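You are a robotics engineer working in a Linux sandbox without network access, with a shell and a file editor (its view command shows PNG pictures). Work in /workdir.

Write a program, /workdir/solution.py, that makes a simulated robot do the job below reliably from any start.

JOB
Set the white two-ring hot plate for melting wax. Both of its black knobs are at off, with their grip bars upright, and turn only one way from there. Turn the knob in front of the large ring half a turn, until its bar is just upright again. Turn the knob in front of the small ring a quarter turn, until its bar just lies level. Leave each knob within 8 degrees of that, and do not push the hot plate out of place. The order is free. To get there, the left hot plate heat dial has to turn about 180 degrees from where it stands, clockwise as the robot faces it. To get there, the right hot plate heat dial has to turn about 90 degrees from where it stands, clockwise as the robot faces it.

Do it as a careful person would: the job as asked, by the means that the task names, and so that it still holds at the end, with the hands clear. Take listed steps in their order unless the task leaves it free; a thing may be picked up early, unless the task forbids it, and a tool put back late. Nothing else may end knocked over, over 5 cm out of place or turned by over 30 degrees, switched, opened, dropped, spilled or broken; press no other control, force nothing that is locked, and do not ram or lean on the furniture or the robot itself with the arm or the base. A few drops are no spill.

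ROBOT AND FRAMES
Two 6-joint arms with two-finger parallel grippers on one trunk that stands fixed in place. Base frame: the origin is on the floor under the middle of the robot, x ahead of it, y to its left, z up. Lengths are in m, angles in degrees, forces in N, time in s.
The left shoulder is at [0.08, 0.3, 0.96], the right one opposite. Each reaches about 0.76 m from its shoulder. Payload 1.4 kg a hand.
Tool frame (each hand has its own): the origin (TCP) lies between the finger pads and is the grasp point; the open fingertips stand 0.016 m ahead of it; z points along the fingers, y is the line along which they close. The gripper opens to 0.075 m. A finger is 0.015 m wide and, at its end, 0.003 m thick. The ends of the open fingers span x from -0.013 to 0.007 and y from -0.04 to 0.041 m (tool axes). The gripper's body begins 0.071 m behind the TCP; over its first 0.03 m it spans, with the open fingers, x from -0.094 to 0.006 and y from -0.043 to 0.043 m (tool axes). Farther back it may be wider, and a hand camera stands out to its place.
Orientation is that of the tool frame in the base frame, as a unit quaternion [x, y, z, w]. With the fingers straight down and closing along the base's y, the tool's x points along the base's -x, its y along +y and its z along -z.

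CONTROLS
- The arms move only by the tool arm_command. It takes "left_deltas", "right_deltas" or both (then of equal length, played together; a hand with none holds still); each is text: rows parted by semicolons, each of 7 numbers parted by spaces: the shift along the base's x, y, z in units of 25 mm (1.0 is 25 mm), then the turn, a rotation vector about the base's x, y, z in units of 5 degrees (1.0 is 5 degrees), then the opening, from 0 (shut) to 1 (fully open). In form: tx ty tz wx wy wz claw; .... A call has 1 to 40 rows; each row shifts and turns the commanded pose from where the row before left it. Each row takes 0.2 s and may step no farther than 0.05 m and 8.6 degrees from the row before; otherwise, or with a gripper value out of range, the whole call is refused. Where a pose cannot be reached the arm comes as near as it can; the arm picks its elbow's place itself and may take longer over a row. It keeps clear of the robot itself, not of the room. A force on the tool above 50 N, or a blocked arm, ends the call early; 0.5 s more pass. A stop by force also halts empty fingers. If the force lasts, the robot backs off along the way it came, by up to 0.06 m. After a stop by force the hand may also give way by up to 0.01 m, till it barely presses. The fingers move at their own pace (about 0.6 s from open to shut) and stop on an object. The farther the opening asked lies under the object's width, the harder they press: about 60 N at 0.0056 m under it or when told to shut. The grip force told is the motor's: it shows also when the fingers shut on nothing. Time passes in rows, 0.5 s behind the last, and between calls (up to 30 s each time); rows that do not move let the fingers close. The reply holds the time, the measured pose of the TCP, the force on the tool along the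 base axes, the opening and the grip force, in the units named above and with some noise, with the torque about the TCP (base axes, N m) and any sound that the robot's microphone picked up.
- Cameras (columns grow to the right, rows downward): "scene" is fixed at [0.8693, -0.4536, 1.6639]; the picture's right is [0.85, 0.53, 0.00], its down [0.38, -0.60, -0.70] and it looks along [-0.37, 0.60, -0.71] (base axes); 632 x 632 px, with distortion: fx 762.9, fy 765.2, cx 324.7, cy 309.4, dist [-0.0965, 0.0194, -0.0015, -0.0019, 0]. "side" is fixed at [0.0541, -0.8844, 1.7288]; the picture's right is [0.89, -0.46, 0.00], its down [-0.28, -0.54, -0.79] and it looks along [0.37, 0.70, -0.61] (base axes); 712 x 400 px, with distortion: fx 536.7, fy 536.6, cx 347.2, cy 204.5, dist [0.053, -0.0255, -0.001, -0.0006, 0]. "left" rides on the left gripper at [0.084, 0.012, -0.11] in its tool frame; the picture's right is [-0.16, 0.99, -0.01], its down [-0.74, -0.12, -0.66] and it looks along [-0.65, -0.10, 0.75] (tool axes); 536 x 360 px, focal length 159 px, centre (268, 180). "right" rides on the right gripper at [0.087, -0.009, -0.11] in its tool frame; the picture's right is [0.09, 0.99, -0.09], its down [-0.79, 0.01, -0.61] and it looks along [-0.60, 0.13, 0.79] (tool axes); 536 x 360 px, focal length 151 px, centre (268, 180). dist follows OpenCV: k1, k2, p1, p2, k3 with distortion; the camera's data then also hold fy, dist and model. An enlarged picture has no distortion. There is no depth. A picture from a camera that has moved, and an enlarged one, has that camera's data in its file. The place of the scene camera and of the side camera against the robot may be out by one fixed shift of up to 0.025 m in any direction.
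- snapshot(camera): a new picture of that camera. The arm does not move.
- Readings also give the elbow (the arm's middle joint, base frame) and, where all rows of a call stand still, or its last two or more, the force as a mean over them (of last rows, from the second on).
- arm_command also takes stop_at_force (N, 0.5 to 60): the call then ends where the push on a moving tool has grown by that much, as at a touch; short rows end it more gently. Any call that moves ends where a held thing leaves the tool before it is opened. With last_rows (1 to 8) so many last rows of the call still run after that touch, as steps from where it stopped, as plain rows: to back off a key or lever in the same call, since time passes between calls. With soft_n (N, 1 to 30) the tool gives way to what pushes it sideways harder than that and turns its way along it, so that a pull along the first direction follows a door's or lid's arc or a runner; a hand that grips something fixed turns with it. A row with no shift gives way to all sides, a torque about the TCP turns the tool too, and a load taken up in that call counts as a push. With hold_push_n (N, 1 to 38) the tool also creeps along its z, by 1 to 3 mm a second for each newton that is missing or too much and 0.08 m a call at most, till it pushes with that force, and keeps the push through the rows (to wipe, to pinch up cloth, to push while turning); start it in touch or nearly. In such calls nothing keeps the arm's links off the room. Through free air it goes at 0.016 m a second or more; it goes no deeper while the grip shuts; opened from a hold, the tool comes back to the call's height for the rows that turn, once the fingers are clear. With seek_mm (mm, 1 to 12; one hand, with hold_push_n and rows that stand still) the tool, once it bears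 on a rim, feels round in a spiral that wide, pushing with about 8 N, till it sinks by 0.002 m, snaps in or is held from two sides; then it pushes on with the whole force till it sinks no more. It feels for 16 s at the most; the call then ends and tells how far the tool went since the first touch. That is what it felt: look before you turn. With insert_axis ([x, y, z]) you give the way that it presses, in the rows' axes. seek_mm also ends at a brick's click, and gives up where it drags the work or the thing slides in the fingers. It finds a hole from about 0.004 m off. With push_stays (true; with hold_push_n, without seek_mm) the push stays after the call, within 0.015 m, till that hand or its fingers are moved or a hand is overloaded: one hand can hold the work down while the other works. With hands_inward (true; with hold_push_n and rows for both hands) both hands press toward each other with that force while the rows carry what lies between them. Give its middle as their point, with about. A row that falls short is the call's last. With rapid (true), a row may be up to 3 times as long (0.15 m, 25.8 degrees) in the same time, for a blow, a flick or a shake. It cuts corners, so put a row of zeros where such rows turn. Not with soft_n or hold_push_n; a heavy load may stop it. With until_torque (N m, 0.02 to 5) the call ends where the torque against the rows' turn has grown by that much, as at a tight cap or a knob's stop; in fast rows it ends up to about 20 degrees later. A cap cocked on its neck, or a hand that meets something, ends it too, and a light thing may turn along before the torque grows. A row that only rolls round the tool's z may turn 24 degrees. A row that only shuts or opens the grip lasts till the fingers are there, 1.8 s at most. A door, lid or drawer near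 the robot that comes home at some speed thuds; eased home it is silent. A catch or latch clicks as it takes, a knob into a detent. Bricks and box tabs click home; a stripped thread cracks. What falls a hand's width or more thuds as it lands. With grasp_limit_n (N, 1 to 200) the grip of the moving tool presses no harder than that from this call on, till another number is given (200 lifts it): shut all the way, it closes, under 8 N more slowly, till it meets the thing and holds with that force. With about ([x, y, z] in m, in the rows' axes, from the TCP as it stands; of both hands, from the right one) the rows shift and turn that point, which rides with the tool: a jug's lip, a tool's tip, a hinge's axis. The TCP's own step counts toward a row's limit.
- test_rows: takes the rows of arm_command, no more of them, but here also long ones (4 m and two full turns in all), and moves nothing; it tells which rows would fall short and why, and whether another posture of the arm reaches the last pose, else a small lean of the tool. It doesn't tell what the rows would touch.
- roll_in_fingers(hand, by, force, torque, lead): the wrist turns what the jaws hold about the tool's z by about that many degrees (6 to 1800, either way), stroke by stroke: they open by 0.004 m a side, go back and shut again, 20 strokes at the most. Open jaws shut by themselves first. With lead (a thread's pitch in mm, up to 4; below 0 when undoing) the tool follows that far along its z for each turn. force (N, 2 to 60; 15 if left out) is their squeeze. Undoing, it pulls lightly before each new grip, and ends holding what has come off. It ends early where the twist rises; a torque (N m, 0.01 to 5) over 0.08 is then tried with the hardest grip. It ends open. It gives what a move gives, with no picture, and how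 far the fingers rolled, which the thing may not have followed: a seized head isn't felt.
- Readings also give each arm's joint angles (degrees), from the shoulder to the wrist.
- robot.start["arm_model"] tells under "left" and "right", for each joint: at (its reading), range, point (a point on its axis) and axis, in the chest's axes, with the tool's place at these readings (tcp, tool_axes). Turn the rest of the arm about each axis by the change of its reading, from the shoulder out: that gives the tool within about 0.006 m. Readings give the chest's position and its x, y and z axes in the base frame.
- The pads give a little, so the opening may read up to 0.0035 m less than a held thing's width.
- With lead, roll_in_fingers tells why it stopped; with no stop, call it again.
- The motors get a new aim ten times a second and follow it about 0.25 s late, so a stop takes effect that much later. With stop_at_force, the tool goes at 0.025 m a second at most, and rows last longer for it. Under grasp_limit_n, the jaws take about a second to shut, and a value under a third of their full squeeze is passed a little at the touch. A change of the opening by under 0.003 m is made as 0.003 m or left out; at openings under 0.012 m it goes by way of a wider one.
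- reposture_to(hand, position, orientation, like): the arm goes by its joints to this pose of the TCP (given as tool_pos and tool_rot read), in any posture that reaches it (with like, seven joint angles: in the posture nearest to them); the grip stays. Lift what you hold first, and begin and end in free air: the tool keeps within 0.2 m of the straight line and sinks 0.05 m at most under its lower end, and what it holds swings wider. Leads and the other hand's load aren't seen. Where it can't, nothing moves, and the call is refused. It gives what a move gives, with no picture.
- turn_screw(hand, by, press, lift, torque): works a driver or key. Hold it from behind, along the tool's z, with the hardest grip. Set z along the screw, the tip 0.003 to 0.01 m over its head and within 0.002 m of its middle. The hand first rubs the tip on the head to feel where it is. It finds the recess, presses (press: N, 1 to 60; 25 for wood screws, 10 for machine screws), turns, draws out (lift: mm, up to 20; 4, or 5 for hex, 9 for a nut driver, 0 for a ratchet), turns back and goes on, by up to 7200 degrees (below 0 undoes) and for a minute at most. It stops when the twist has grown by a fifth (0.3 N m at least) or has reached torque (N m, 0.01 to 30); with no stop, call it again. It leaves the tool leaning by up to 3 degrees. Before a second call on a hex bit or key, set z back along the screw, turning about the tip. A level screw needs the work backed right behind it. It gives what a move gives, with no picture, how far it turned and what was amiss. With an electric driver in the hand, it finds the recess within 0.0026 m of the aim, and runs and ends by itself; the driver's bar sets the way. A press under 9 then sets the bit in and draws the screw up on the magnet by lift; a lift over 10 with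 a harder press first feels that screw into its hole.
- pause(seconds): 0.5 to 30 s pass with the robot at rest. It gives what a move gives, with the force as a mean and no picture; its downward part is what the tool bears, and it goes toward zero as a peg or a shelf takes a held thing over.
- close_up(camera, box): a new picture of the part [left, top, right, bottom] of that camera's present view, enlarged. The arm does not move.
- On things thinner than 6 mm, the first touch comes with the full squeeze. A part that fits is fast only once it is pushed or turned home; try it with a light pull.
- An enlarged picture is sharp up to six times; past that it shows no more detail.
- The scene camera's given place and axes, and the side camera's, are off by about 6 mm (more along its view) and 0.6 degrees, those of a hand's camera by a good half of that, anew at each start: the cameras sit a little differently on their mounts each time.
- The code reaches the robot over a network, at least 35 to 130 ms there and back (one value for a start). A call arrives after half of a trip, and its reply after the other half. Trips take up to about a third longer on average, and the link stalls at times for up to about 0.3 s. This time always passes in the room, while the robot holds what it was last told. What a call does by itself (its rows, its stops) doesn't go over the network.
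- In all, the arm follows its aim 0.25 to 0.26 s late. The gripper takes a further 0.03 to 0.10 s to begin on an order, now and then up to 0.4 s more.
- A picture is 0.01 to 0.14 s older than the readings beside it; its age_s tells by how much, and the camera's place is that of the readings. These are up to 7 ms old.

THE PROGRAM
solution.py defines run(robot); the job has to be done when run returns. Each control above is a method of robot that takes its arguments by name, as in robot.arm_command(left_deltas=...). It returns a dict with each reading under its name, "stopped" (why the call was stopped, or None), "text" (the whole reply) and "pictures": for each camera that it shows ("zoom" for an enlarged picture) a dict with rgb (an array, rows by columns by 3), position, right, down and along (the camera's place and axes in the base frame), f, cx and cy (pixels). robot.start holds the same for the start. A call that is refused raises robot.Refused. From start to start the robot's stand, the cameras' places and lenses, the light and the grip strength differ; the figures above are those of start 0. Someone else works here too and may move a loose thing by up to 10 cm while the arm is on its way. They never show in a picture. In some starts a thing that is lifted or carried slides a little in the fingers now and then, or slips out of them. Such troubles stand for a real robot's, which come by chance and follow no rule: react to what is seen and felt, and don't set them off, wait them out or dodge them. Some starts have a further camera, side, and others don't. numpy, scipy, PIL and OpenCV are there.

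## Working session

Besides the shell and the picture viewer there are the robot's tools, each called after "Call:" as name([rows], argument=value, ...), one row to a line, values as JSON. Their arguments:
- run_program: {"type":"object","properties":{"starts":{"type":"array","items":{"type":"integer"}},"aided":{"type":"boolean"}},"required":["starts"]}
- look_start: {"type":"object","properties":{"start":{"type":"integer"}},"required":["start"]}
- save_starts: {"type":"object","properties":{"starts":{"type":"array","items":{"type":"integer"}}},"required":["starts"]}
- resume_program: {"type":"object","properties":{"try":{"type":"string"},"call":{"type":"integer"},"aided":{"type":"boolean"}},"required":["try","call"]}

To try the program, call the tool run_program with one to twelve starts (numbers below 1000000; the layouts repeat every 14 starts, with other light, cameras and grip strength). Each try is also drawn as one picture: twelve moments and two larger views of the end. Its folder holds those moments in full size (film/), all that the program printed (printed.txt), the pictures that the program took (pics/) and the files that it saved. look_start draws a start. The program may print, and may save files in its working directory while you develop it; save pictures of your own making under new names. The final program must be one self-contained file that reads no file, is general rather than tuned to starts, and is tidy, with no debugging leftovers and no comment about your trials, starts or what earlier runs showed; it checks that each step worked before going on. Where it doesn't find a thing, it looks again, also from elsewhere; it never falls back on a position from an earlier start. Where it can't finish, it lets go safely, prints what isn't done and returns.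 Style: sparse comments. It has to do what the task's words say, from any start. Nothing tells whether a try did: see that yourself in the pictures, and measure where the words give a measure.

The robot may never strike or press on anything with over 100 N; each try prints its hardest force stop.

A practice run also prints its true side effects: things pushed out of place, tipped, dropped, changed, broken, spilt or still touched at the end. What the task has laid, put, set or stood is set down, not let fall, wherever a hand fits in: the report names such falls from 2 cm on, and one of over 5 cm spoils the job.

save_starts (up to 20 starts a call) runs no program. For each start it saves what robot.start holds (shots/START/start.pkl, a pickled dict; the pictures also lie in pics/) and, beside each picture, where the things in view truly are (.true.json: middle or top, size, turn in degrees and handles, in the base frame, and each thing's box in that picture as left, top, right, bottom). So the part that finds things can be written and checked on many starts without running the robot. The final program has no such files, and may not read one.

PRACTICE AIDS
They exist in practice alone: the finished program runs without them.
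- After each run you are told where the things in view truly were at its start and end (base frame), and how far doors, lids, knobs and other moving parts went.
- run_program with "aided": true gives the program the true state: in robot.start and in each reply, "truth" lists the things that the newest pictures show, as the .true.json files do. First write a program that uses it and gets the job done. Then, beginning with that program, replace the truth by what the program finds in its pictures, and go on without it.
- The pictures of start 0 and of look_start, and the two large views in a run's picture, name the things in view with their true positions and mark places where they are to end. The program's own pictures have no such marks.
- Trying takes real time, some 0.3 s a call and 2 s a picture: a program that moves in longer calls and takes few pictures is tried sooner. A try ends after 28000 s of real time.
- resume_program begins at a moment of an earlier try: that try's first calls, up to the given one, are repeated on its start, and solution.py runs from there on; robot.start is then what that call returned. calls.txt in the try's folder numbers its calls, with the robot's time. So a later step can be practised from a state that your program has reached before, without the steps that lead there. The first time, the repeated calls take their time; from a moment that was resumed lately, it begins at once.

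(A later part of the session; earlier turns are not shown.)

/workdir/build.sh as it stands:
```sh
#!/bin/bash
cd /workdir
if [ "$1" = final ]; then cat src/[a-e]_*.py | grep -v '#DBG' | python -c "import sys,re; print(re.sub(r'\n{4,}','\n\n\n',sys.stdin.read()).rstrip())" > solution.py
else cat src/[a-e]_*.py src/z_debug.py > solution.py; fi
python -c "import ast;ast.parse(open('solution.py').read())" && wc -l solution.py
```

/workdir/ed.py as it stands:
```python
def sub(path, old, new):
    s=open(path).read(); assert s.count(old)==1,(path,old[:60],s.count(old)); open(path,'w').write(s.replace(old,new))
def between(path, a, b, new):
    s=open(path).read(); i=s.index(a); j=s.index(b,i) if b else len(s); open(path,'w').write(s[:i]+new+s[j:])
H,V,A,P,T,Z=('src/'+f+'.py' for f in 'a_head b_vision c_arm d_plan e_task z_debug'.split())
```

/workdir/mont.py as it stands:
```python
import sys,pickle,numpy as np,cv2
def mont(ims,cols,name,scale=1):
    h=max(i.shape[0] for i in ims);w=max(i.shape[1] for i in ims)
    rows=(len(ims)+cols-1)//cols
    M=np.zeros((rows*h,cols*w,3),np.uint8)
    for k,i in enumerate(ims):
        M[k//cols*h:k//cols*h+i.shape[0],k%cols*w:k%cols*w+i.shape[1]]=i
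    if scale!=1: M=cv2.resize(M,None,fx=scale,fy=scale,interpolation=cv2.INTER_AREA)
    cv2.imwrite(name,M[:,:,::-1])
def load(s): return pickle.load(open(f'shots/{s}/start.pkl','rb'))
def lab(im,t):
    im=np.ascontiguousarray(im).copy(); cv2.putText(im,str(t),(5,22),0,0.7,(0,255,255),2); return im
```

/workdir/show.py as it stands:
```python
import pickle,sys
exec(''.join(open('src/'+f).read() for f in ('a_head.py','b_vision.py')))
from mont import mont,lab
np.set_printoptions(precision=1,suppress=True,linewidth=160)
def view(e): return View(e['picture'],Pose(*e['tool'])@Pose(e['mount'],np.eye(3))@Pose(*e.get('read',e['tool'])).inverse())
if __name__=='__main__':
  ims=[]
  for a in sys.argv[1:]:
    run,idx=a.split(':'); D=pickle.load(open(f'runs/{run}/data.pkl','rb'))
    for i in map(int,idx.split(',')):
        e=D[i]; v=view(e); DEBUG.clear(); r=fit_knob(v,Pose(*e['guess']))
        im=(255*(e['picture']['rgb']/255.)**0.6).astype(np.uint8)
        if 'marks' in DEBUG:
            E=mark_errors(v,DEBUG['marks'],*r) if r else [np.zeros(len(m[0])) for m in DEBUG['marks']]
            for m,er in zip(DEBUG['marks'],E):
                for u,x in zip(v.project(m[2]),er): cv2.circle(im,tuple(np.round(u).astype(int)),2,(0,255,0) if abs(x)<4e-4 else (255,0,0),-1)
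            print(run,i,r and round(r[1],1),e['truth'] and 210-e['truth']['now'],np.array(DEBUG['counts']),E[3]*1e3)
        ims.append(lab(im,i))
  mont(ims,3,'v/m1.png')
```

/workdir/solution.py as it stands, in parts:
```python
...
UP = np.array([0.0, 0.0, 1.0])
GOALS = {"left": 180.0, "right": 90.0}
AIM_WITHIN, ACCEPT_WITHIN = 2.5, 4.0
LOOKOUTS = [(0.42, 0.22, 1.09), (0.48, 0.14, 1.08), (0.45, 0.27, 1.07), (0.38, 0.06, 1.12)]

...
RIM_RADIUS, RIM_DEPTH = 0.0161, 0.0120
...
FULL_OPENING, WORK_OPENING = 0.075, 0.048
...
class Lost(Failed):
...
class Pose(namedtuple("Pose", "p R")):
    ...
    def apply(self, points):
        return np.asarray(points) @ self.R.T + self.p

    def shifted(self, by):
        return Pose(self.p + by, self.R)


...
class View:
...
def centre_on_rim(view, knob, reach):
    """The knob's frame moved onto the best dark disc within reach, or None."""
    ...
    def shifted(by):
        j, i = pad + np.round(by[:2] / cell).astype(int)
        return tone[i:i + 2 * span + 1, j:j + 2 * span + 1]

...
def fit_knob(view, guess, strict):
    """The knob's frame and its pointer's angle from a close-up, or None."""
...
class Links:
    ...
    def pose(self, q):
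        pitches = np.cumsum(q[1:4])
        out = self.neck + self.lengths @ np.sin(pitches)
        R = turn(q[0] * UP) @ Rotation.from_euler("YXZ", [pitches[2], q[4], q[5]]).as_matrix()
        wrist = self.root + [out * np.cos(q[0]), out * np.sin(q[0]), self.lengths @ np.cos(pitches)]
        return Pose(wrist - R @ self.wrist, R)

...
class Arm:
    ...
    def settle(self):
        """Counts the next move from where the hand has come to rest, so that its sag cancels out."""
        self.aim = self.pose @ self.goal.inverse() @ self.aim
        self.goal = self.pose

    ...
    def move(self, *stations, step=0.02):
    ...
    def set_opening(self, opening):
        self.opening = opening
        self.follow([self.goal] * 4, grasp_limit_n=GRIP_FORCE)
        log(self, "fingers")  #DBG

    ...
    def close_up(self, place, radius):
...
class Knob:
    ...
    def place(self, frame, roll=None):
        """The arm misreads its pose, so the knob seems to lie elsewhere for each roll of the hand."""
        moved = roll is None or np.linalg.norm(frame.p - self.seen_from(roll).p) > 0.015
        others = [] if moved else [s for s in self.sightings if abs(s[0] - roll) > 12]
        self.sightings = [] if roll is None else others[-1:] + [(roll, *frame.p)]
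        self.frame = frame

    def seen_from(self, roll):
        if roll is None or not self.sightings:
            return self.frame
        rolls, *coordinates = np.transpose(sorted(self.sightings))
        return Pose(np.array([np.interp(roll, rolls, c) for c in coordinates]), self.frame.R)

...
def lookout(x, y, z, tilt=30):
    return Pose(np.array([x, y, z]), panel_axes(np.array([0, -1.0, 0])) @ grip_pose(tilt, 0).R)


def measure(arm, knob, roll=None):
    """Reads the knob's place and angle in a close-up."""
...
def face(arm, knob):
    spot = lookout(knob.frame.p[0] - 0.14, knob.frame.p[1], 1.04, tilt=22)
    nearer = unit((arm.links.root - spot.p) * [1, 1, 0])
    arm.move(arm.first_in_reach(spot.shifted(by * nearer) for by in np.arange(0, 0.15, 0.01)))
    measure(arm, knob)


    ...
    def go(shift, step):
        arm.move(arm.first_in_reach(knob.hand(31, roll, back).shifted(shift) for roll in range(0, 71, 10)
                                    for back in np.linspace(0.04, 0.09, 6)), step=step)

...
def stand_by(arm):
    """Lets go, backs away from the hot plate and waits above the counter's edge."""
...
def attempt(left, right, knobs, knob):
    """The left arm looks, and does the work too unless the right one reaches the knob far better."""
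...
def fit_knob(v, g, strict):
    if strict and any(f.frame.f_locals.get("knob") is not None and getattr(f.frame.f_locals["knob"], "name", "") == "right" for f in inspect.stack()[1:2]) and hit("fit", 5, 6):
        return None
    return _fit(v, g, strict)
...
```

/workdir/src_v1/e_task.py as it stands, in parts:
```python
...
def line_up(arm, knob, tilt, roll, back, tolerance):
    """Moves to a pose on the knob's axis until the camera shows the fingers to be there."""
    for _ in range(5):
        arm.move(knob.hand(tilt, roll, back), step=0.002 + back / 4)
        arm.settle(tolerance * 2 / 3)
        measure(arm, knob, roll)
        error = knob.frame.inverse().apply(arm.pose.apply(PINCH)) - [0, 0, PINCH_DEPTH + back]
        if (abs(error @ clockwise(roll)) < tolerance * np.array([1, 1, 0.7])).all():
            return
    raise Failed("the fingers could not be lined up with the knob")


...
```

Call:
run_program(starts=[2002,2003,2009], aided=true)

```text
start 2002: the program ran to its end; ended at 374 s after 250 calls; force stops 0; side effects: none; picture: runs/019_start2002/film.png
truly, at the start (base frame, m): left hot plate heat dial middle [0.756, 0.195, 0.955], turned to 210.0 degrees (shut 210.0, open 0.0); right hot plate heat dial middle [0.732, -0.033, 0.955], turned to 210.0 degrees (shut 210.0, open 0.0); trivet middle [0.499, -0.165, 0.92], turned -135.0 degrees; kettle base cord middle [0.578, 0.35, 0.942]; kettle base middle [0.563, 0.163, 0.923], turned -96.0 degrees; kettle base plug middle [0.588, 0.402, 1.061], turned -6.0 degrees; kettle middle [0.481, -0.612, 1.009], turned -96.0 degrees; kitchen scale tare button middle [0.667, -0.318, 0.93], slid to -0.0 (shut 0.0, open 0.002); kettle lid middle [0.485, -0.584, 1.11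], turned to -0.0 degrees (shut 0.0, open 82.0); left glassware cupboard door middle [0.404, -0.334, 0.492], turned to 0.0 degrees (shut 0.0, open 94.0); top craft drawer unit drawer middle [0.649, 0.106, 0.777], slid to 0.0 (shut 0.0, open 0.475); scallop shell middle [0.663, -0.513, 0.921], turned -92.0 degrees; cockle shell middle [0.649, -0.576, 0.923], turned -80.0 degrees
truly, at the end (base frame, m): left hot plate heat dial middle [0.756, 0.195, 0.955], turned to 30.5 degrees (shut 210.0, open 0.0); right hot plate heat dial middle [0.732, -0.033, 0.955], turned to 119.0 degrees (shut 210.0, open 0.0); trivet middle [0.499, -0.165, 0.92], turned -135.0 degrees; kettle base middle [0.563, 0.164, 0.923], turned -96.0 degrees; kettle base plug middle [0.588, 0.402, 1.061], turned -6.0 degrees; kettle base cord middle [0.578, 0.35, 0.942]; kitchen scale tare button middle [0.667, -0.318, 0.93], slid to -0.0 (shut 0.0, open 0.002); kettle lid middle [0.485, -0.584, 1.11], turned to -0.0 degrees (shut 0.0, open 82.0); kitchen scale middle [0.758, -0.272, 0.92], turned -96.0 degrees; kettle middle [0.481, -0.612, 1.009], turned -96.0 degrees; scallop shell middle [0.663, -0.513, 0.921], turned -92.0 degrees; top craft drawer unit drawer middle [0.649, 0.106, 0.777], slid to 0.0 (shut 0.0, open 0.475); cube of soft wax middle [0.784, -0.406, 0.924]
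truly, parts that move: left hot plate heat dial turns from 210 (shut) to 0 (open) degrees: 210 at the start, 30.5 to 210 on the way, 30.5 at the end; right hot plate heat dial turns from 210 (shut) to 0 (open) degrees: 210 at the start, 119 to 210 on the way, 119 at the end; kitchen scale tare button slides from 0 (shut) to 2 (open) mm: -0 at the start, -0 to -0 on the way, -0 at the end; kettle lid turns from 0 (shut) to 82 (open) degrees: -0 at the start, -0 to -0 on the way, -0 at the end; left glassware cupboard door turns from 0 (shut) to 94 (open) degrees: 0 at the start, 0 to 0 on the way, 0 at the end; top craft drawer unit drawer slides from 0 (shut) to 475 (open) mm: 0 at the start, 0 to 0 on the way, 0 at the end; second craft drawer unit drawer slides from 0 (shut) to 475 (open) mm: 0 at the start, 0 to 0 on the way, 0 at the end; desk fan speed dial turns from 0 (shut) to 120 (open) degrees: 0 at the start, 0 to 0 on the way, 0 at the end
Trouble with the left knob: the left arm was stopped (stopped in row 1 (left hand): the force on the tool changed by as much as was asked; the commanded pose now lies on the row's line, as far along as the tool got).
Trouble with the left knob: the left arm was stopped (stopped in row 1 (left hand): the force on the tool changed by as much as was asked; the commanded pose now lies on the row's line, as far along as the tool got).
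The left knob is turned by 179 degrees.
  NOFIT 67 None
  NOFIT 68 None
Trouble with the right knob: it was lost from sight.
  NOFIT 69 (41, 11, 31, 4)
The right knob is turned by 92 degrees.

start 2003: the program ran to its end; ended at 263 s after 171 calls; force stops 0; side effects: none; picture: runs/019_start2003/film.png
truly, at the start (base frame, m): left hot plate heat dial middle [0.649, 0.398, 0.961], turned to 210.0 degrees (shut 210.0, open 0.0); right hot plate heat dial middle [0.667, 0.168, 0.961], turned to 210.0 degrees (shut 210.0, open 0.0); kettle switch middle [0.431, -0.477, 0.94], turned to -0.0 degrees (shut 0.0, open 14.0); kettle base cord middle [0.446, 0.518, 0.949]; kettle base plug middle [0.447, 0.571, 1.068], turned 4.0 degrees; kettle middle [0.525, -0.446, 1.016], turned -86.0 degrees; kettle base middle [0.465, 0.331, 0.929], turned -86.0 degrees; kettle lid middle [0.524, -0.418, 1.116], turned to -0.0 degrees (shut 0.0, open 82.0); kitchen scale tare button middle [0.616, -0.143, 0.937], slid to -0.0 (shut 0.0, open 0.002); scallop shell middle [0.682, -0.32, 0.928], turned -82.0 degrees; cockle shell middle [0.679, -0.381, 0.929], turned -70.0 degrees; whelk shell middle [0.683, -0.428, 0.931], turned 69.0 degrees; left glassware cupboard door middle [0.399, -0.187, 0.499], turned to 0.0 degrees (shut 0.0, open 94.0); trivet middle [0.448, 0.102, 0.927], turned -49.0 degrees; scallop shell middle [0.703, -0.478, 0.927], turned -130.0 degrees; whelk shell middle [0.745, -0.313, 0.933], turned -46.0 degrees
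truly, at the end (base frame, m): left hot plate heat dial middle [0.649, 0.398, 0.961], turned to 29.8 degrees (shut 210.0, open 0.0); right hot plate heat dial middle [0.667, 0.168, 0.961], turned to 121.0 degrees (shut 210.0, open 0.0); trivet middle [0.448, 0.102, 0.927], turned -49.0 degrees; kettle base middle [0.465, 0.331, 0.929], turned -86.0 degrees; kettle switch middle [0.431, -0.477, 0.94], turned to -0.0 degrees (shut 0.0, open 14.0); kettle middle [0.525, -0.446, 1.016], turned -86.0 degrees; kettle base cord middle [0.446, 0.518, 0.949]; kettle lid middle [0.524, -0.418, 1.116], turned to -0.0 degrees (shut 0.0, open 82.0); kettle base plug middle [0.447, 0.571, 1.068], turned 4.0 degrees; top craft drawer unit drawer middle [0.561, 0.291, 0.784], slid to 0.0 (shut 0.0, open 0.475); kitchen scale tare button middle [0.616, -0.143, 0.937], slid to -0.0 (shut 0.0, open 0.002); scallop shell middle [0.682, -0.32, 0.928], turned -82.0 degrees; cockle shell middle [0.679, -0.381, 0.929], turned -70.0 degrees; wax pouring pitcher middle [0.815, 0.159, 1.066], turned -86.0 degrees; whelk shell middle [0.683, -0.428, 0.931], turned 69.0 degrees; hot plate middle [0.799, 0.294, 0.96], turned -86.0 degrees
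truly, parts that move: left hot plate heat dial turns from 210 (shut) to 0 (open) degrees: 210 at the start, 29.8 to 210 on the way, 29.8 at the end; right hot plate heat dial turns from 210 (shut) to 0 (open) degrees: 210 at the start, 121 to 210 on the way, 121 at the end; kettle switch turns from 0 (shut) to 14 (open) degrees: -0 at the start, -0 to -0 on the way, -0 at the end; kettle lid turns from 0 (shut) to 82 (open) degrees: -0 at the start, -0 to -0 on the way, -0 at the end; kitchen scale tare button slides from 0 (shut) to 2 (open) mm: -0 at the start, -0 to -0 on the way, -0 at the end; left glassware cupboard door turns from 0 (shut) to 94 (open) degrees: 0 at the start, 0 to 0 on the way, 0 at the end; top craft drawer unit drawer slides from 0 (shut) to 475 (open) mm: 0 at the start, 0 to 0 on the way, 0 at the end; second craft drawer unit drawer slides from 0 (shut) to 475 (open) mm: 0 at the start, 0 to 0 on the way, 0 at the end
Trouble with the left knob: the left arm was stopped (stopped in row 1 (left hand): the force on the tool changed by as much as was asked; the commanded pose now lies on the row's line, as far along as the tool got).
Trouble with the left knob: the left arm was stopped (stopped in row 1 (left hand): the force on the tool changed by as much as was asked; the commanded pose now lies on the row's line, as far along as the tool got).
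The left knob is turned by 180 degrees.
  NOFIT 42 None
  NOFIT 43 None
Trouble with the right knob: it was lost from sight.
The right knob is turned by 89 degrees.

start 2009: the program ran to its end; ended at 261 s after 171 calls; force stops 0; side effects: none; picture: runs/019_start2009/film.png
truly, at the start (base frame, m): left hot plate heat dial middle [0.617, 0.28, 0.945], turned to 210.0 degrees (shut 210.0, open 0.0); right hot plate heat dial middle [0.617, 0.05, 0.945], turned to 210.0 degrees (shut 210.0, open 0.0); kettle switch middle [0.333, -0.576, 0.924], turned to -0.0 degrees (shut 0.0, open 14.0); kettle base middle [0.428, 0.228, 0.914], turned -90.0 degrees; kettle base cord middle [0.423, 0.416, 0.933]; kettle base plug middle [0.428, 0.468, 1.052], turned 0.0 degrees; kettle lid middle [0.43, -0.523, 1.101], turned to -0.0 degrees (shut 0.0, open 82.0); kettle middle [0.43, -0.551, 1.0], turned -90.0 degrees; top craft drawer unit drawer middle [0.521, 0.18, 0.768], slid to 0.0 (shut 0.0, open 0.475); cockle shell middle [0.589, -0.497, 0.913], turned -74.0 degrees; whelk shell middle [0.59, -0.548, 0.915], turned 65.0 degrees; scallop shell middle [0.597, -0.429, 0.912], turned -86.0 degrees; trivet middle [0.4, -0.066, 0.911], turned -113.0 degrees; scallop shell middle [0.605, -0.605, 0.911], turned -134.0 degrees; kitchen scale tare button middle [0.583, -0.24, 0.921], slid to -0.0 (shut 0.0, open 0.002); cockle shell middle [0.649, -0.544, 0.915], turned -137.0 degrees
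truly, at the end (base frame, m): left hot plate heat dial middle [0.617, 0.28, 0.945], turned to 30.2 degrees (shut 210.0, open 0.0); right hot plate heat dial middle [0.617, 0.05, 0.945], turned to 120.5 degrees (shut 210.0, open 0.0); kettle switch middle [0.333, -0.576, 0.924], turned to -0.0 degrees (shut 0.0, open 14.0); kettle base middle [0.428, 0.228, 0.914], turned -90.0 degrees; kettle lid middle [0.43, -0.523, 1.101], turned to -0.0 degrees (shut 0.0, open 82.0); kettle middle [0.43, -0.551, 1.0], turned -90.0 degrees; kettle base plug middle [0.428, 0.468, 1.052], turned 0.0 degrees; kettle base cord middle [0.423, 0.416, 0.933]; trivet middle [0.4, -0.066, 0.911], turned -113.0 degrees; top craft drawer unit drawer middle [0.521, 0.18, 0.768], slid to 0.0 (shut 0.0, open 0.475); cockle shell middle [0.589, -0.497, 0.913], turned -74.0 degrees; hot plate middle [0.758, 0.166, 0.945], turned -90.0 degrees; whelk shell middle [0.59, -0.548, 0.915], turned 65.0 degrees; scallop shell middle [0.597, -0.429, 0.912], turned -86.0 degrees; melting pan middle [0.846, 0.281, 1.044], turned 0.0 degrees; wax pouring pitcher middle [0.764, 0.03, 1.05], turned -90.0 degrees
truly, parts that move: left hot plate heat dial turns from 210 (shut) to 0 (open) degrees: 210 at the start, 30.2 to 210 on the way, 30.2 at the end; right hot plate heat dial turns from 210 (shut) to 0 (open) degrees: 210 at the start, 120.5 to 210 on the way, 120.5 at the end; kettle switch turns from 0 (shut) to 14 (open) degrees: -0 at the start, -0 to -0 on the way, -0 at the end; kettle lid turns from 0 (shut) to 82 (open) degrees: -0 at the start, -0 to -0 on the way, -0 at the end; top craft drawer unit drawer slides from 0 (shut) to 475 (open) mm: 0 at the start, 0 to 0 on the way, 0 at the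 end; kitchen scale tare button slides from 0 (shut) to 2 (open) mm: -0 at the start, -0 to -0 on the way, -0 at the end; second craft drawer unit drawer slides from 0 (shut) to 475 (open) mm: 0 at the start, 0 to 0 on the way, 0 at the end; desk fan speed dial turns from 0 (shut) to 120 (open) degrees: 0 at the start, 0 to 0 on the way, 0 at the end
Trouble with the left knob: the left arm was stopped (stopped in row 1 (left hand): the force on the tool changed by as much as was asked; the commanded pose now lies on the row's line, as far along as the tool got).
Trouble with the left knob: the left arm was stopped (stopped in row 2 (left hand): the force on the tool changed by as much as was asked; the commanded pose now lies on the row's line, as far along as the tool got).
The left knob is turned by 180 degrees.
  NOFIT 42 None
  NOFIT 43 None
Trouble with the right knob: it was lost from sight.
The right knob is turned by 90 degrees.
```

```bash
cd /workdir && for s in 2002 2003 2009; do grep -E "^pair|mount" runs/019_start$s/log.txt | sed 's/array//g' | cut -c1-110; echo; done; python show.py 019_start2002:69,70
```

```text
pair [([0.7409, 0.199 , 0.9332]), ([ 0.7409, -0.0309,  0.9254])]
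pair [([0.7494, 0.1965, 0.9327]), ([ 0.7494, -0.0333,  0.9231])]
pair [([0.7409, 0.1996, 0.9327]), ([ 0.7409, -0.0303,  0.9248])]
pair [([0.753 , 0.1956, 0.9314]), ([ 0.753 , -0.0342,  0.9236])]
pair [([0.7347, 0.2011, 0.9356]), ([ 0.7347, -0.0289,  0.9317])]
  mount False [-6.9635 -1.4686  2.9629] [1. 1.]
  mount False [-7.0474 -1.3862  3.213 ] [1. 1.]
  mount False [-6.5041 -1.3543  3.0487] [0.92 0.92]
  mount True [-6.6525 -1.6622  3.2747] [0.92 0.92]
pair [([0.7448, 0.1962, 0.9355]), ([ 0.7448, -0.0337,  0.9296])]
pair [([0.7605, 0.1947, 0.9338]), ([ 0.7605, -0.0351,  0.9259])]
pair [([0.7412, 0.1991, 0.94  ]), ([ 0.7412, -0.0309,  0.9361])]
pair [([0.7612, 0.1995, 0.9313]), ([ 0.7612, -0.0303,  0.9213])]
pair [([0.7491, 0.1961, 0.9384]), ([ 0.7491, -0.0336,  0.9266])]
  mount True [-1.8017  3.1577 -2.1795] [1.   0.76]
pair [([0.7513, 0.1924, 0.937 ]), ([ 0.7513, -0.0373,  0.927 ])]

pair [([0.6757, 0.4041, 0.9656]), ([0.6757, 0.1741, 0.9676])]
pair [([0.6708, 0.3978, 0.9665]), ([0.6708, 0.1679, 0.9705])]
pair [([0.6804, 0.407 , 0.9634]), ([0.6804, 0.177 , 0.9673])]
pair [([0.6714, 0.3988, 0.9665]), ([0.6714, 0.1688, 0.9705])]
pair [([0.6804, 0.4072, 0.9612]), ([0.6804, 0.1772, 0.9632])]
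  mount False [-1.2671 -0.138   4.0926] [1.   0.96]
  mount False [-0.6441 -0.4345  4.0043] [1.   0.96]
  mount False [-0.7546 -0.2689  3.9711] [1.   0.96]
  mount True [-0.8726 -0.5503  4.1163] [0.92 0.88]
pair [([0.6756, 0.4023, 0.9651]), ([0.6756, 0.1723, 0.9671])]
pair [([0.6707, 0.3973, 0.9658]), ([0.6707, 0.1673, 0.9699])]
pair [([0.6801, 0.4061, 0.9623]), ([0.6801, 0.1761, 0.9643])]
pair [([0.6624, 0.3913, 0.9728]), ([0.6624, 0.1613, 0.9768])]
pair [([0.6803, 0.4033, 0.9657]), ([0.6803, 0.1733, 0.9657])]
pair [([0.6801, 0.4055, 0.9652]), ([0.6801, 0.1755, 0.9652])]

pair [([0.6338, 0.2798, 0.9248]), ([0.6338, 0.0498, 0.9228])]
pair [([0.6355, 0.2817, 0.928 ]), ([0.6355, 0.0517, 0.926 ])]
pair [([0.6351, 0.2796, 0.9244]), ([0.6351, 0.0496, 0.9223])]
pair [([0.6369, 0.2807, 0.9285]), ([0.6369, 0.0508, 0.9244])]
pair [([0.6278, 0.2778, 0.9296]), ([0.6278, 0.0478, 0.9276])]
  mount False [-2.9999  1.9124  1.9288] [0.96 0.96]
  mount False [-3.1435  1.547   1.8449] [1. 1.]
  mount False [-3.6162  1.7485  2.1875] [1.   0.84]
  mount True [-3.1137  1.8437  2.2592] [0.92 0.92]
pair [([0.6326, 0.283 , 0.9296]), ([0.6326, 0.053 , 0.9257])]
pair [([0.635 , 0.2845, 0.9328]), ([0.635 , 0.0545, 0.9286])]
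pair [([0.6294, 0.2821, 0.9339]), ([0.6294, 0.0521, 0.9299])]
pair [([0.6346, 0.2862, 0.9332]), ([0.6346, 0.0563, 0.9271])]
pair [([0.6358, 0.2808, 0.9285]), ([0.6358, 0.0508, 0.9245])]
pair [([0.6371, 0.2818, 0.9291]), ([0.6371, 0.0519, 0.9231])]
Traceback (most recent call last):
  File "/workdir/show.py", line 11, in <module>
    e=D[i]; v=view(e); DEBUG.clear(); r=fit_knob(v,Pose(*e['guess']))
                                        ~~~~~~~~^^^^^^^^^^^^^^^^^^^^^
TypeError: fit_knob() missing 1 required positional argument: 'strict'
```

View /workdir/v/m1.png

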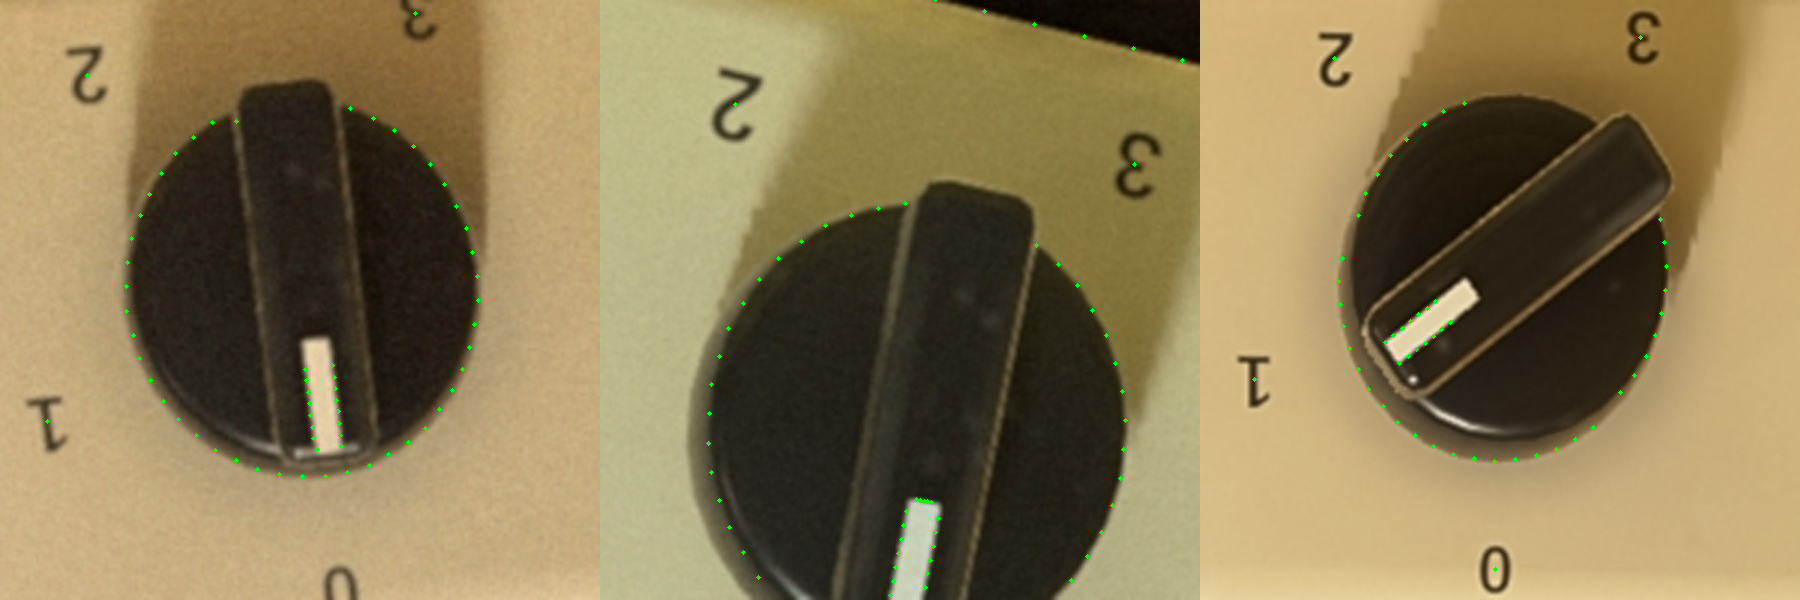

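```bash
cd /workdir && sed -i "s/fit_knob(v,Pose(\*e\['guess'\]))/fit_knob(v,Pose(*e['guess']),False)/" show.py; ./build.sh final && (python -m pyflakes solution.py 2>&1 | head); grep -n -i -E "debug|dbg|truth|pickle|open\(|log\(|record|dump" solution.py; awk 'length>120{print FILENAME": "FNR": "length}' solution.py; sed -n '/^class Arm/,/^# -.*planning/p;/^# -.*the job/,$p' solution.py
```

```text
709 solution.py
python3.13: No module named pyflakes
113:        return np.log(self.sample(places) + 8)
class Arm:
    def __init__(self, robot, side):
        self.robot, self.side = robot, side
        self.links = Links(robot.start, side)
        self.opening = FULL_OPENING
        self.mount, self.calibrated = np.zeros(3), False
        self.read(robot.start)
        self.home = self.aim = self.goal = self.pose
        self.lead = np.zeros(6)

    def read(self, reply):
        self.pose = Pose(np.array(reply[f"{self.side}_tool_pos"]),
                         Rotation.from_quat(reply[f"{self.side}_tool_rot"]).as_matrix())
        self.width = reply[f"{self.side}_gripper_width"]

    def settle(self):
        """Counts the next move from where the hand has come to rest, so that its sag cancels out."""
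        self.aim = self.pose @ self.goal.inverse() @ self.aim
        self.goal = self.pose

    def first_in_reach(self, poses):
        for pose in poses:
            if self.links.solve(pose)[1] > 0.02:
                return pose
        raise Failed("it is out of reach")

    def row_to(self, goal):
        """One row that aims past the goal by as much as the moving joints lag."""
        q = self.links.solve(goal)[0]
        moved = q - self.links.solve(self.goal)[0]
        self.lead = np.clip(self.lead + 3 * moved, -JOINT_SLACK, JOINT_SLACK)
        aim = goal @ self.links.pose(q).inverse() @ self.links.pose(q + self.lead)
        row = [*(aim.p - self.aim.p) / 0.025, *np.degrees(turn_between(self.aim, aim)) / 5,
               self.opening / FULL_OPENING]
        self.aim, self.goal = aim, goal
        return " ".join(f"{x:.5f}" for x in row)

    def follow(self, goals, **options):
        rows = [self.row_to(goal) for goal in goals]
        for first in range(0, len(rows), 40):
            reply = self.robot.arm_command(**{f"{self.side}_deltas": ";".join(rows[first:first + 40])}, **options)
            self.read(reply)
            if reply["stopped"]:
                self.settle()
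                raise Failed(f"the {self.side} arm was stopped ({reply['stopped']})")

    def move(self, *stations, step=0.02):
        goals = [self.goal]
        for station in stations:
            last = goals[-1]
            shift, spin = station.p - last.p, turn_between(last, station)
            count = int(max(np.linalg.norm(shift) / step, np.linalg.norm(spin) / np.radians(5))) + 1
            goals += [Pose(last.p + k * shift, turn(k * spin) @ last.R) for k in np.arange(1, count + 1) / count]
        self.follow(goals[1:] + goals[-1:])
        if self.opening:
            self.settle()
        if np.linalg.norm(self.pose.p - goals[-1].p) > 0.03:
            raise Failed(f"the {self.side} arm fell short")

    def set_opening(self, opening):
        self.opening = opening
        self.follow([self.goal] * 4, grasp_limit_n=GRIP_FORCE)

    def view(self, picture, taken_at):
        return View(picture, self.pose @ Pose(self.mount, np.eye(3)) @ taken_at.inverse())

    def snapshot(self):
        return self.view(self.robot.snapshot(camera=self.side)["pictures"][self.side], self.pose)

    def close_up(self, place, radius):
        wide = self.view(self.robot.start["pictures"][self.side], self.home)
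        size = np.array(wide.grey.shape[::-1])
        half = size * np.clip(radius * wide.f / np.linalg.norm(place - wide.pose.p) / size[1], 1 / 12, 0.49)
        middle = np.clip(wide.project(place), half, size - half)
        reply = self.robot.close_up(camera=self.side, box=[int(x) for x in (*(middle - half), *(middle + half))])
        return self.view(reply["pictures"]["zoom"], self.pose)


# ---------------------------------------------------------------- planning
# ---------------------------------------------------------------- the job

class Knob:
    def __init__(self, name):
        self.name, self.goal = name, GOALS[name]
        self.least_roll = -25 if name == "left" else -60  # keeps the wrist off the wall beside the hot plate
        self.frame = self.angle = None
        self.sightings = []

    def place(self, frame, roll=None):
        """The arm misreads its pose, so the knob seems to lie elsewhere for each roll of the hand."""
        moved = roll is None or np.linalg.norm(frame.p - self.seen_from(roll).p) > 0.015
        others = [] if moved else [s for s in self.sightings if abs(s[0] - roll) > 12]
        self.sightings = [] if roll is None else others[-1:] + [(roll, *frame.p)]
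        self.frame = frame

    def seen_from(self, roll):
        if roll is None or not self.sightings:
            return self.frame
        rolls, *coordinates = np.transpose(sorted(self.sightings))
        return Pose(np.array([np.interp(roll, rolls, c) for c in coordinates]), self.frame.R)

    def hand(self, tilt, roll, back=0.0):
        return self.seen_from(roll) @ grip_pose(tilt, roll, back)

    def arc(self, tilt, start, end, back=0.0):
        """Poses round the knob's axis. An arm that draws back sags, so the free hand is carried higher."""
        step, lift = (4, 0.003) if back else (2.5, 0)
        rolls = np.linspace(start, end, int(abs(end - start) / step) + 2)
        return [self.hand(tilt, roll, back).shifted(lift * UP) for roll in rolls]


def lookout(x, y, z, tilt=30):
    return Pose(np.array([x, y, z]), panel_axes(np.array([0, -1.0, 0])) @ grip_pose(tilt, 0).R)


def measure(arm, knob, roll=None):
    """Reads the knob's place and angle in a close-up."""
    guess = knob.seen_from(roll)
    for radius in (0.04, 0.08, 0.05):
        view = arm.close_up(guess.apply([0, 0, RIM_DEPTH]), radius)
        if radius > 0.06:
            guess = centre_on_rim(view, guess, 0.065) or guess
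            continue
        fit = fit_knob(view, guess, strict=roll is not None)
        if fit:
            knob.place(fit[0], roll)
            knob.angle = fit[1]
            return
    raise Lost("it was lost from sight")


def face(arm, knob):
    spot = lookout(knob.frame.p[0] - 0.14, knob.frame.p[1], 1.04, tilt=22)
    nearer = unit((arm.links.root - spot.p) * [1, 1, 0])
    arm.move(arm.first_in_reach(spot.shifted(by * nearer) for by in np.arange(0, 0.15, 0.01)))
    measure(arm, knob)


def find_knobs(arm, knobs, wanted):
    """Spots the two knobs from afar, then makes sure of each from straight in front, the wanted one last."""
    for place in LOOKOUTS:
        arm.move(lookout(*place))
        pair = knob_pair(arm.snapshot())
        if pair is None:
            continue
        with suppress(Lost):
            for knob, frame in sorted(zip(knobs, pair), key=lambda entry: entry[0] is wanted):
                knob.place(frame)
                face(arm, knob)
            gap = knobs[1].frame.p - knobs[0].frame.p
            if all(np.linalg.norm(gap - KNOB_SPACING * knob.frame.R[:, 0]) < 0.04 for knob in knobs):
                return
    raise Failed("the knobs were not found")


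def calibrate(arm, knob):
    """Finds out where the camera sits by looking at the fingertips against the white panel."""
    def go(shift, step):
        arm.move(arm.first_in_reach(knob.hand(31, roll, back).shifted(shift) for roll in range(0, 71, 10)
                                    for back in np.linspace(0.04, 0.09, 6)), step=step)

    go([-0.01, 0, 0.02], 0.02)
    measure(arm, knob)
    for aside, lift in ((0, 0.003), (0.012, 0.001), (-0.012, 0.008), (0, 0.015)):
        go([0, aside, lift], 0.006)
        view = arm.close_up(arm.pose.p, 0.035)
        error = mount_error(view, arm.pose, arm.width)
        if error is not None:
            arm.mount, arm.calibrated = error, True
            measure(arm, knob)
            return
    raise Failed("the fingertips were not seen")


def approach(arm, knob):
    """Comes up to the knob in steps, looking at each, and ends at the last roll of the returned plan."""
    arm.opening = WORK_OPENING
    if not arm.calibrated:
        calibrate(arm, knob)
    for back, lift in ((0.06, 0.035), (OFF_BAR, 0.01)):
        plan = plan_strokes(arm, knob)
        if not plan.merit:
            raise Failed("it is out of reach")
        roll = np.clip(0, plan.first, plan.last)
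        arm.move(knob.hand(plan.tilt, roll, back).shifted(knob.frame.R @ clockwise(roll) @ [0, lift, 0]), step=0.01)
        measure(arm, knob)
    closer = plan_strokes(arm, knob)
    plan = closer if closer.merit else plan
    roll = np.clip(0, plan.first, plan.last)
    arm.move(knob.hand(plan.tilt, roll, plan.back), step=0.004)
    measure(arm, knob, roll)
    arm.move(*knob.arc(plan.tilt, roll, plan.last, plan.back), step=0.006)
    measure(arm, knob, plan.last)
    return plan


def line_up(arm, knob, tilt, roll):
    """Brings the open fingers round the rim. Each step ends going forward, so that friction acts alike."""
    def error(back):
        return (knob.frame.inverse().apply(arm.pose.apply(PINCH)) - [0, 0, PINCH_DEPTH + back]) @ clockwise(roll)

    def advance(back):
        # Near full stretch the hand goes farther than it is told.
        short = error(back)[2] * np.interp(arm.links.solve(knob.hand(tilt, roll))[1], (0.005, 0.03), (0.4, 0))
        arm.move(*(knob.hand(tilt, roll, back + short + run_up) for run_up in (OFF_RIM / 2, 0)), step=0.002)
        measure(arm, knob, roll)
        return max(abs(error(back)) / GRIP_ROOM)

    measure(arm, knob, roll)
    for back, leeway in ((OFF_RIM / 2, 2.0), (0.0, 1.0)):
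        if not any(advance(back) < leeway + 0.1 * tries for tries in range(6)):
            raise Failed("the fingers could not be lined up with it")


def twist(arm, knob, tilt, start, end):
    arm.set_opening(0)
    if abs(arm.width - 2 * RIM_RADIUS) > 0.004:
        raise Failed("the fingers missed its rim")
    arm.move(*knob.arc(tilt, start, end))
    arm.set_opening(WORK_OPENING)
    measure(arm, knob, end)


def set_knob(arm, knob):
    _, tilt, first, last, back = approach(arm, knob)
    roll, misses = last, 0
    for _ in range(25):
        remaining = knob.goal - knob.angle
        if abs(remaining) <= AIM_WITHIN or misses == 3:
            break
        size = min(abs(remaining), last - first)
        start = np.clip(-size / 2, first, last - size) + size * (remaining < 0)
        arm.move(*knob.arc(tilt, roll, start, back), knob.hand(tilt, start, OFF_RIM), step=0.006)
        line_up(arm, knob, tilt, start)
        roll = np.clip(start + knob.goal - knob.angle, first, last)
        twist(arm, knob, tilt, start, roll)
        misses = misses + 1 if abs(remaining) - abs(knob.goal - knob.angle) < 0.2 * size else 0
    rest = np.clip(0, first, last)
    arm.move(*knob.arc(tilt, roll, rest, back), knob.hand(tilt, rest, OFF_BAR).shifted(0.004 * UP), step=0.006)
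    measure(arm, knob, rest)
    if abs(knob.goal - knob.angle) > ACCEPT_WITHIN:
        raise Failed(f"it stands at {knob.angle:.0f} degrees")


def stand_by(arm):
    """Lets go, backs away from the hot plate and waits above the counter's edge."""
    if arm.opening < WORK_OPENING:
        arm.set_opening(WORK_OPENING)
    if arm.goal.p[0] > 0.5 and arm.goal.p[2] < 1.02:
        clear = arm.goal.shifted([-0.012, 0, 0.003])
        arm.move(clear, clear.shifted([-0.016, 0, 0.012]), step=0.005)
        arm.move(arm.goal.shifted([-0.07, 0, 0.07]))
    x, y, z = LOOKOUTS[0]
    arm.move(arm.goal.shifted(max(1.01 - arm.goal.p[2], 0) * UP), lookout(x, y if arm.side == "left" else -y, z))


def attempt(left, right, knobs, knob):
    """The left arm looks, and does the work too unless the right one reaches the knob far better."""
    arm = left
    try:
        stand_by(left)
        find_knobs(left, knobs, knob)
        if plan_strokes(right, knob).merit > 3 * plan_strokes(left, knob).merit:
            stand_by(left)
            arm = right
            stand_by(right)
            face(right, knob)
        set_knob(arm, knob)
    finally:
        for _ in range(3):
            with suppress(Failed):
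                stand_by(arm)
                break
        else:
            print(f"The {arm.side} hand could not be drawn clear.")


def run(robot):
    left, right = Arm(robot, "left"), Arm(robot, "right")
    knobs = [Knob(name) for name in GOALS]
    for knob in knobs:
        for _ in range(4):
            try:
                attempt(left, right, knobs, knob)
            except (Failed, robot.Refused, ValueError) as failure:
                print(f"Trouble with the {knob.name} knob: {failure}.")
            else:
                print(f"The {knob.name} knob is turned by {knob.angle:.0f} degrees.")
                break
        else:
            print(f"The {knob.name} knob is not set.")
```

```bash
cd /workdir && python - <<'E'
from ed import *
sub(H,'GOALS = {"left": 180.0, "right": 90.0}\n','GOALS = {"left": 180.0, "right": 90.0}  # degrees clockwise from off; the left knob is the large ring\'s\n')
sub(H,'LOOKOUTS = [','TRAVEL_HEIGHT = 1.02\nLOOKOUTS = [')
sub(A,'def move(self, *stations, step=0.02):','def move(self, *stations, step=0.017):')
sub(A,'np.radians(5))) + 1','np.radians(4.5))) + 1')
sub(T,'go([-0.01, 0, 0.02], 0.02)','go([-0.01, 0, 0.02], 0.017)')
between(T,'def measure(','def face(','''def measure(arm, knob, roll=None):
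    """Reads the knob's place and angle in a close-up, searching a wider one if need be."""
    def look(radius):
        return arm.close_up(guess.apply([0, 0, RIM_DEPTH]), radius)

    guess, strict = knob.seen_from(roll), roll is not None
    fit = fit_knob(look(0.04), guess, strict)
    if fit is None:
        guess = centre_on_rim(look(0.08), guess, 0.065) or guess
        fit = fit_knob(look(0.05), guess, strict)
    if fit is None:
        raise Lost("it was lost from sight")
    frame, knob.angle = fit
    knob.place(frame, roll)


''')
between(T,'def stand_by(','def attempt(','''def stand_by(arm):
    """Lets go, backs away from the hot plate and waits above the counter's edge."""
    x, y, z = LOOKOUTS[0]
    if arm.opening < WORK_OPENING:
        arm.set_opening(WORK_OPENING)
    arm.settle()
    if arm.pose.p[0] > x + 0.08 and arm.pose.p[2] < TRAVEL_HEIGHT:
        clear = arm.pose.shifted([-0.012, 0, 0.003])
        arm.move(clear, clear.shifted([-0.016, 0, 0.012]), step=0.005)
        arm.move(arm.pose.shifted([-0.07, 0, 0.07]))
    raised = arm.pose.shifted(max(TRAVEL_HEIGHT - arm.pose.p[2], 0) * UP)
    arm.move(raised, lookout(x, y if arm.side == "left" else -y, z))


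''')
sub(T,'        for _ in range(4):\n            try:','        for _ in range(5):\n            try:')
E
./build.sh final; sed -n 1,45p solution.py; md5sum solution.py; cp solution.py final_a.py
```

```text
712 solution.py
"""Sets the two knobs of the hot plate.

The knobs sit too low for the hand to roll round their axis. So a hand takes each
knob by its rim from obliquely above and turns it in short strokes, while the hand's
camera measures where the knob is and where its pointer stands.
"""
from collections import namedtuple
from contextlib import suppress

import cv2
import numpy as np
from scipy import ndimage
from scipy.optimize import least_squares
from scipy.spatial.transform import Rotation

UP = np.array([0.0, 0.0, 1.0])
GOALS = {"left": 180.0, "right": 90.0}  # degrees clockwise from off; the left knob is the large ring's
AIM_WITHIN, ACCEPT_WITHIN = 2.5, 4.0
TRAVEL_HEIGHT = 1.02
LOOKOUTS = [(0.42, 0.22, 1.09), (0.48, 0.14, 1.08), (0.45, 0.27, 1.07), (0.38, 0.06, 1.12)]

# The hot plate in a knob's frame: x right, y up along the panel, z out of the panel.
PANEL_TILT = np.radians(10.4)
KNOB_SPACING = 0.230
KNOB_HEIGHT = 0.041
RIM_RADIUS, RIM_DEPTH = 0.0161, 0.0120
POINTER = np.array([0.01086, 0.00493, 0.00111, 0.02564])  # middle's radius, half length, half width, depth
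NUMERALS = np.array([[-0.0002, 0.0279], [0.0259, 0.0093], [0.0177, -0.0214], [-0.0139, -0.0239]])
PANEL_FOOT = -0.0324

# The gripper in the tool frame; a finger's y counts outward from its pad.
FULL_OPENING, WORK_OPENING = 0.075, 0.048
FINGERTIP = np.array([[-20.8, 0, 0], [-6.8, 0, 16], [4, 0, 16], [4, 2.85, 16], [5.2, 6.7, -10]]) / 1000
FINGER = np.array([[6, 3, 17], [-12, 3, 16], [6, 7, -10], [-30, 6, -11], [-50, 15, -35], [-50, 24, -50],
                   [6, 24, -50], [6, 24, -70], [-94, 24, -50], [-94, 24, -70]]) / 1000
CAMERA, CAMERA_RADIUS = np.array([0.093, 0.008, -0.12]), 0.016
PINCH = np.array([-0.007, 0, 0.016])
GRIP_FORCE = 25

# The pinch point's distance from the panel, and the further way back that clears the rim and the bar.
PINCH_DEPTH, OFF_RIM, OFF_BAR = 0.0055, 0.010, 0.025
GRIP_ROOM = np.array([0.004, 0.003, 0.0021])  # along the closing line, across it, in depth

# How far each joint stays behind its command through friction.
JOINT_SLACK = np.radians([0.19, 0.92, 0.50, 0.33, 0.28, 0.33])
c9c170bb9757729140ba5c379067d82e  solution.py
```

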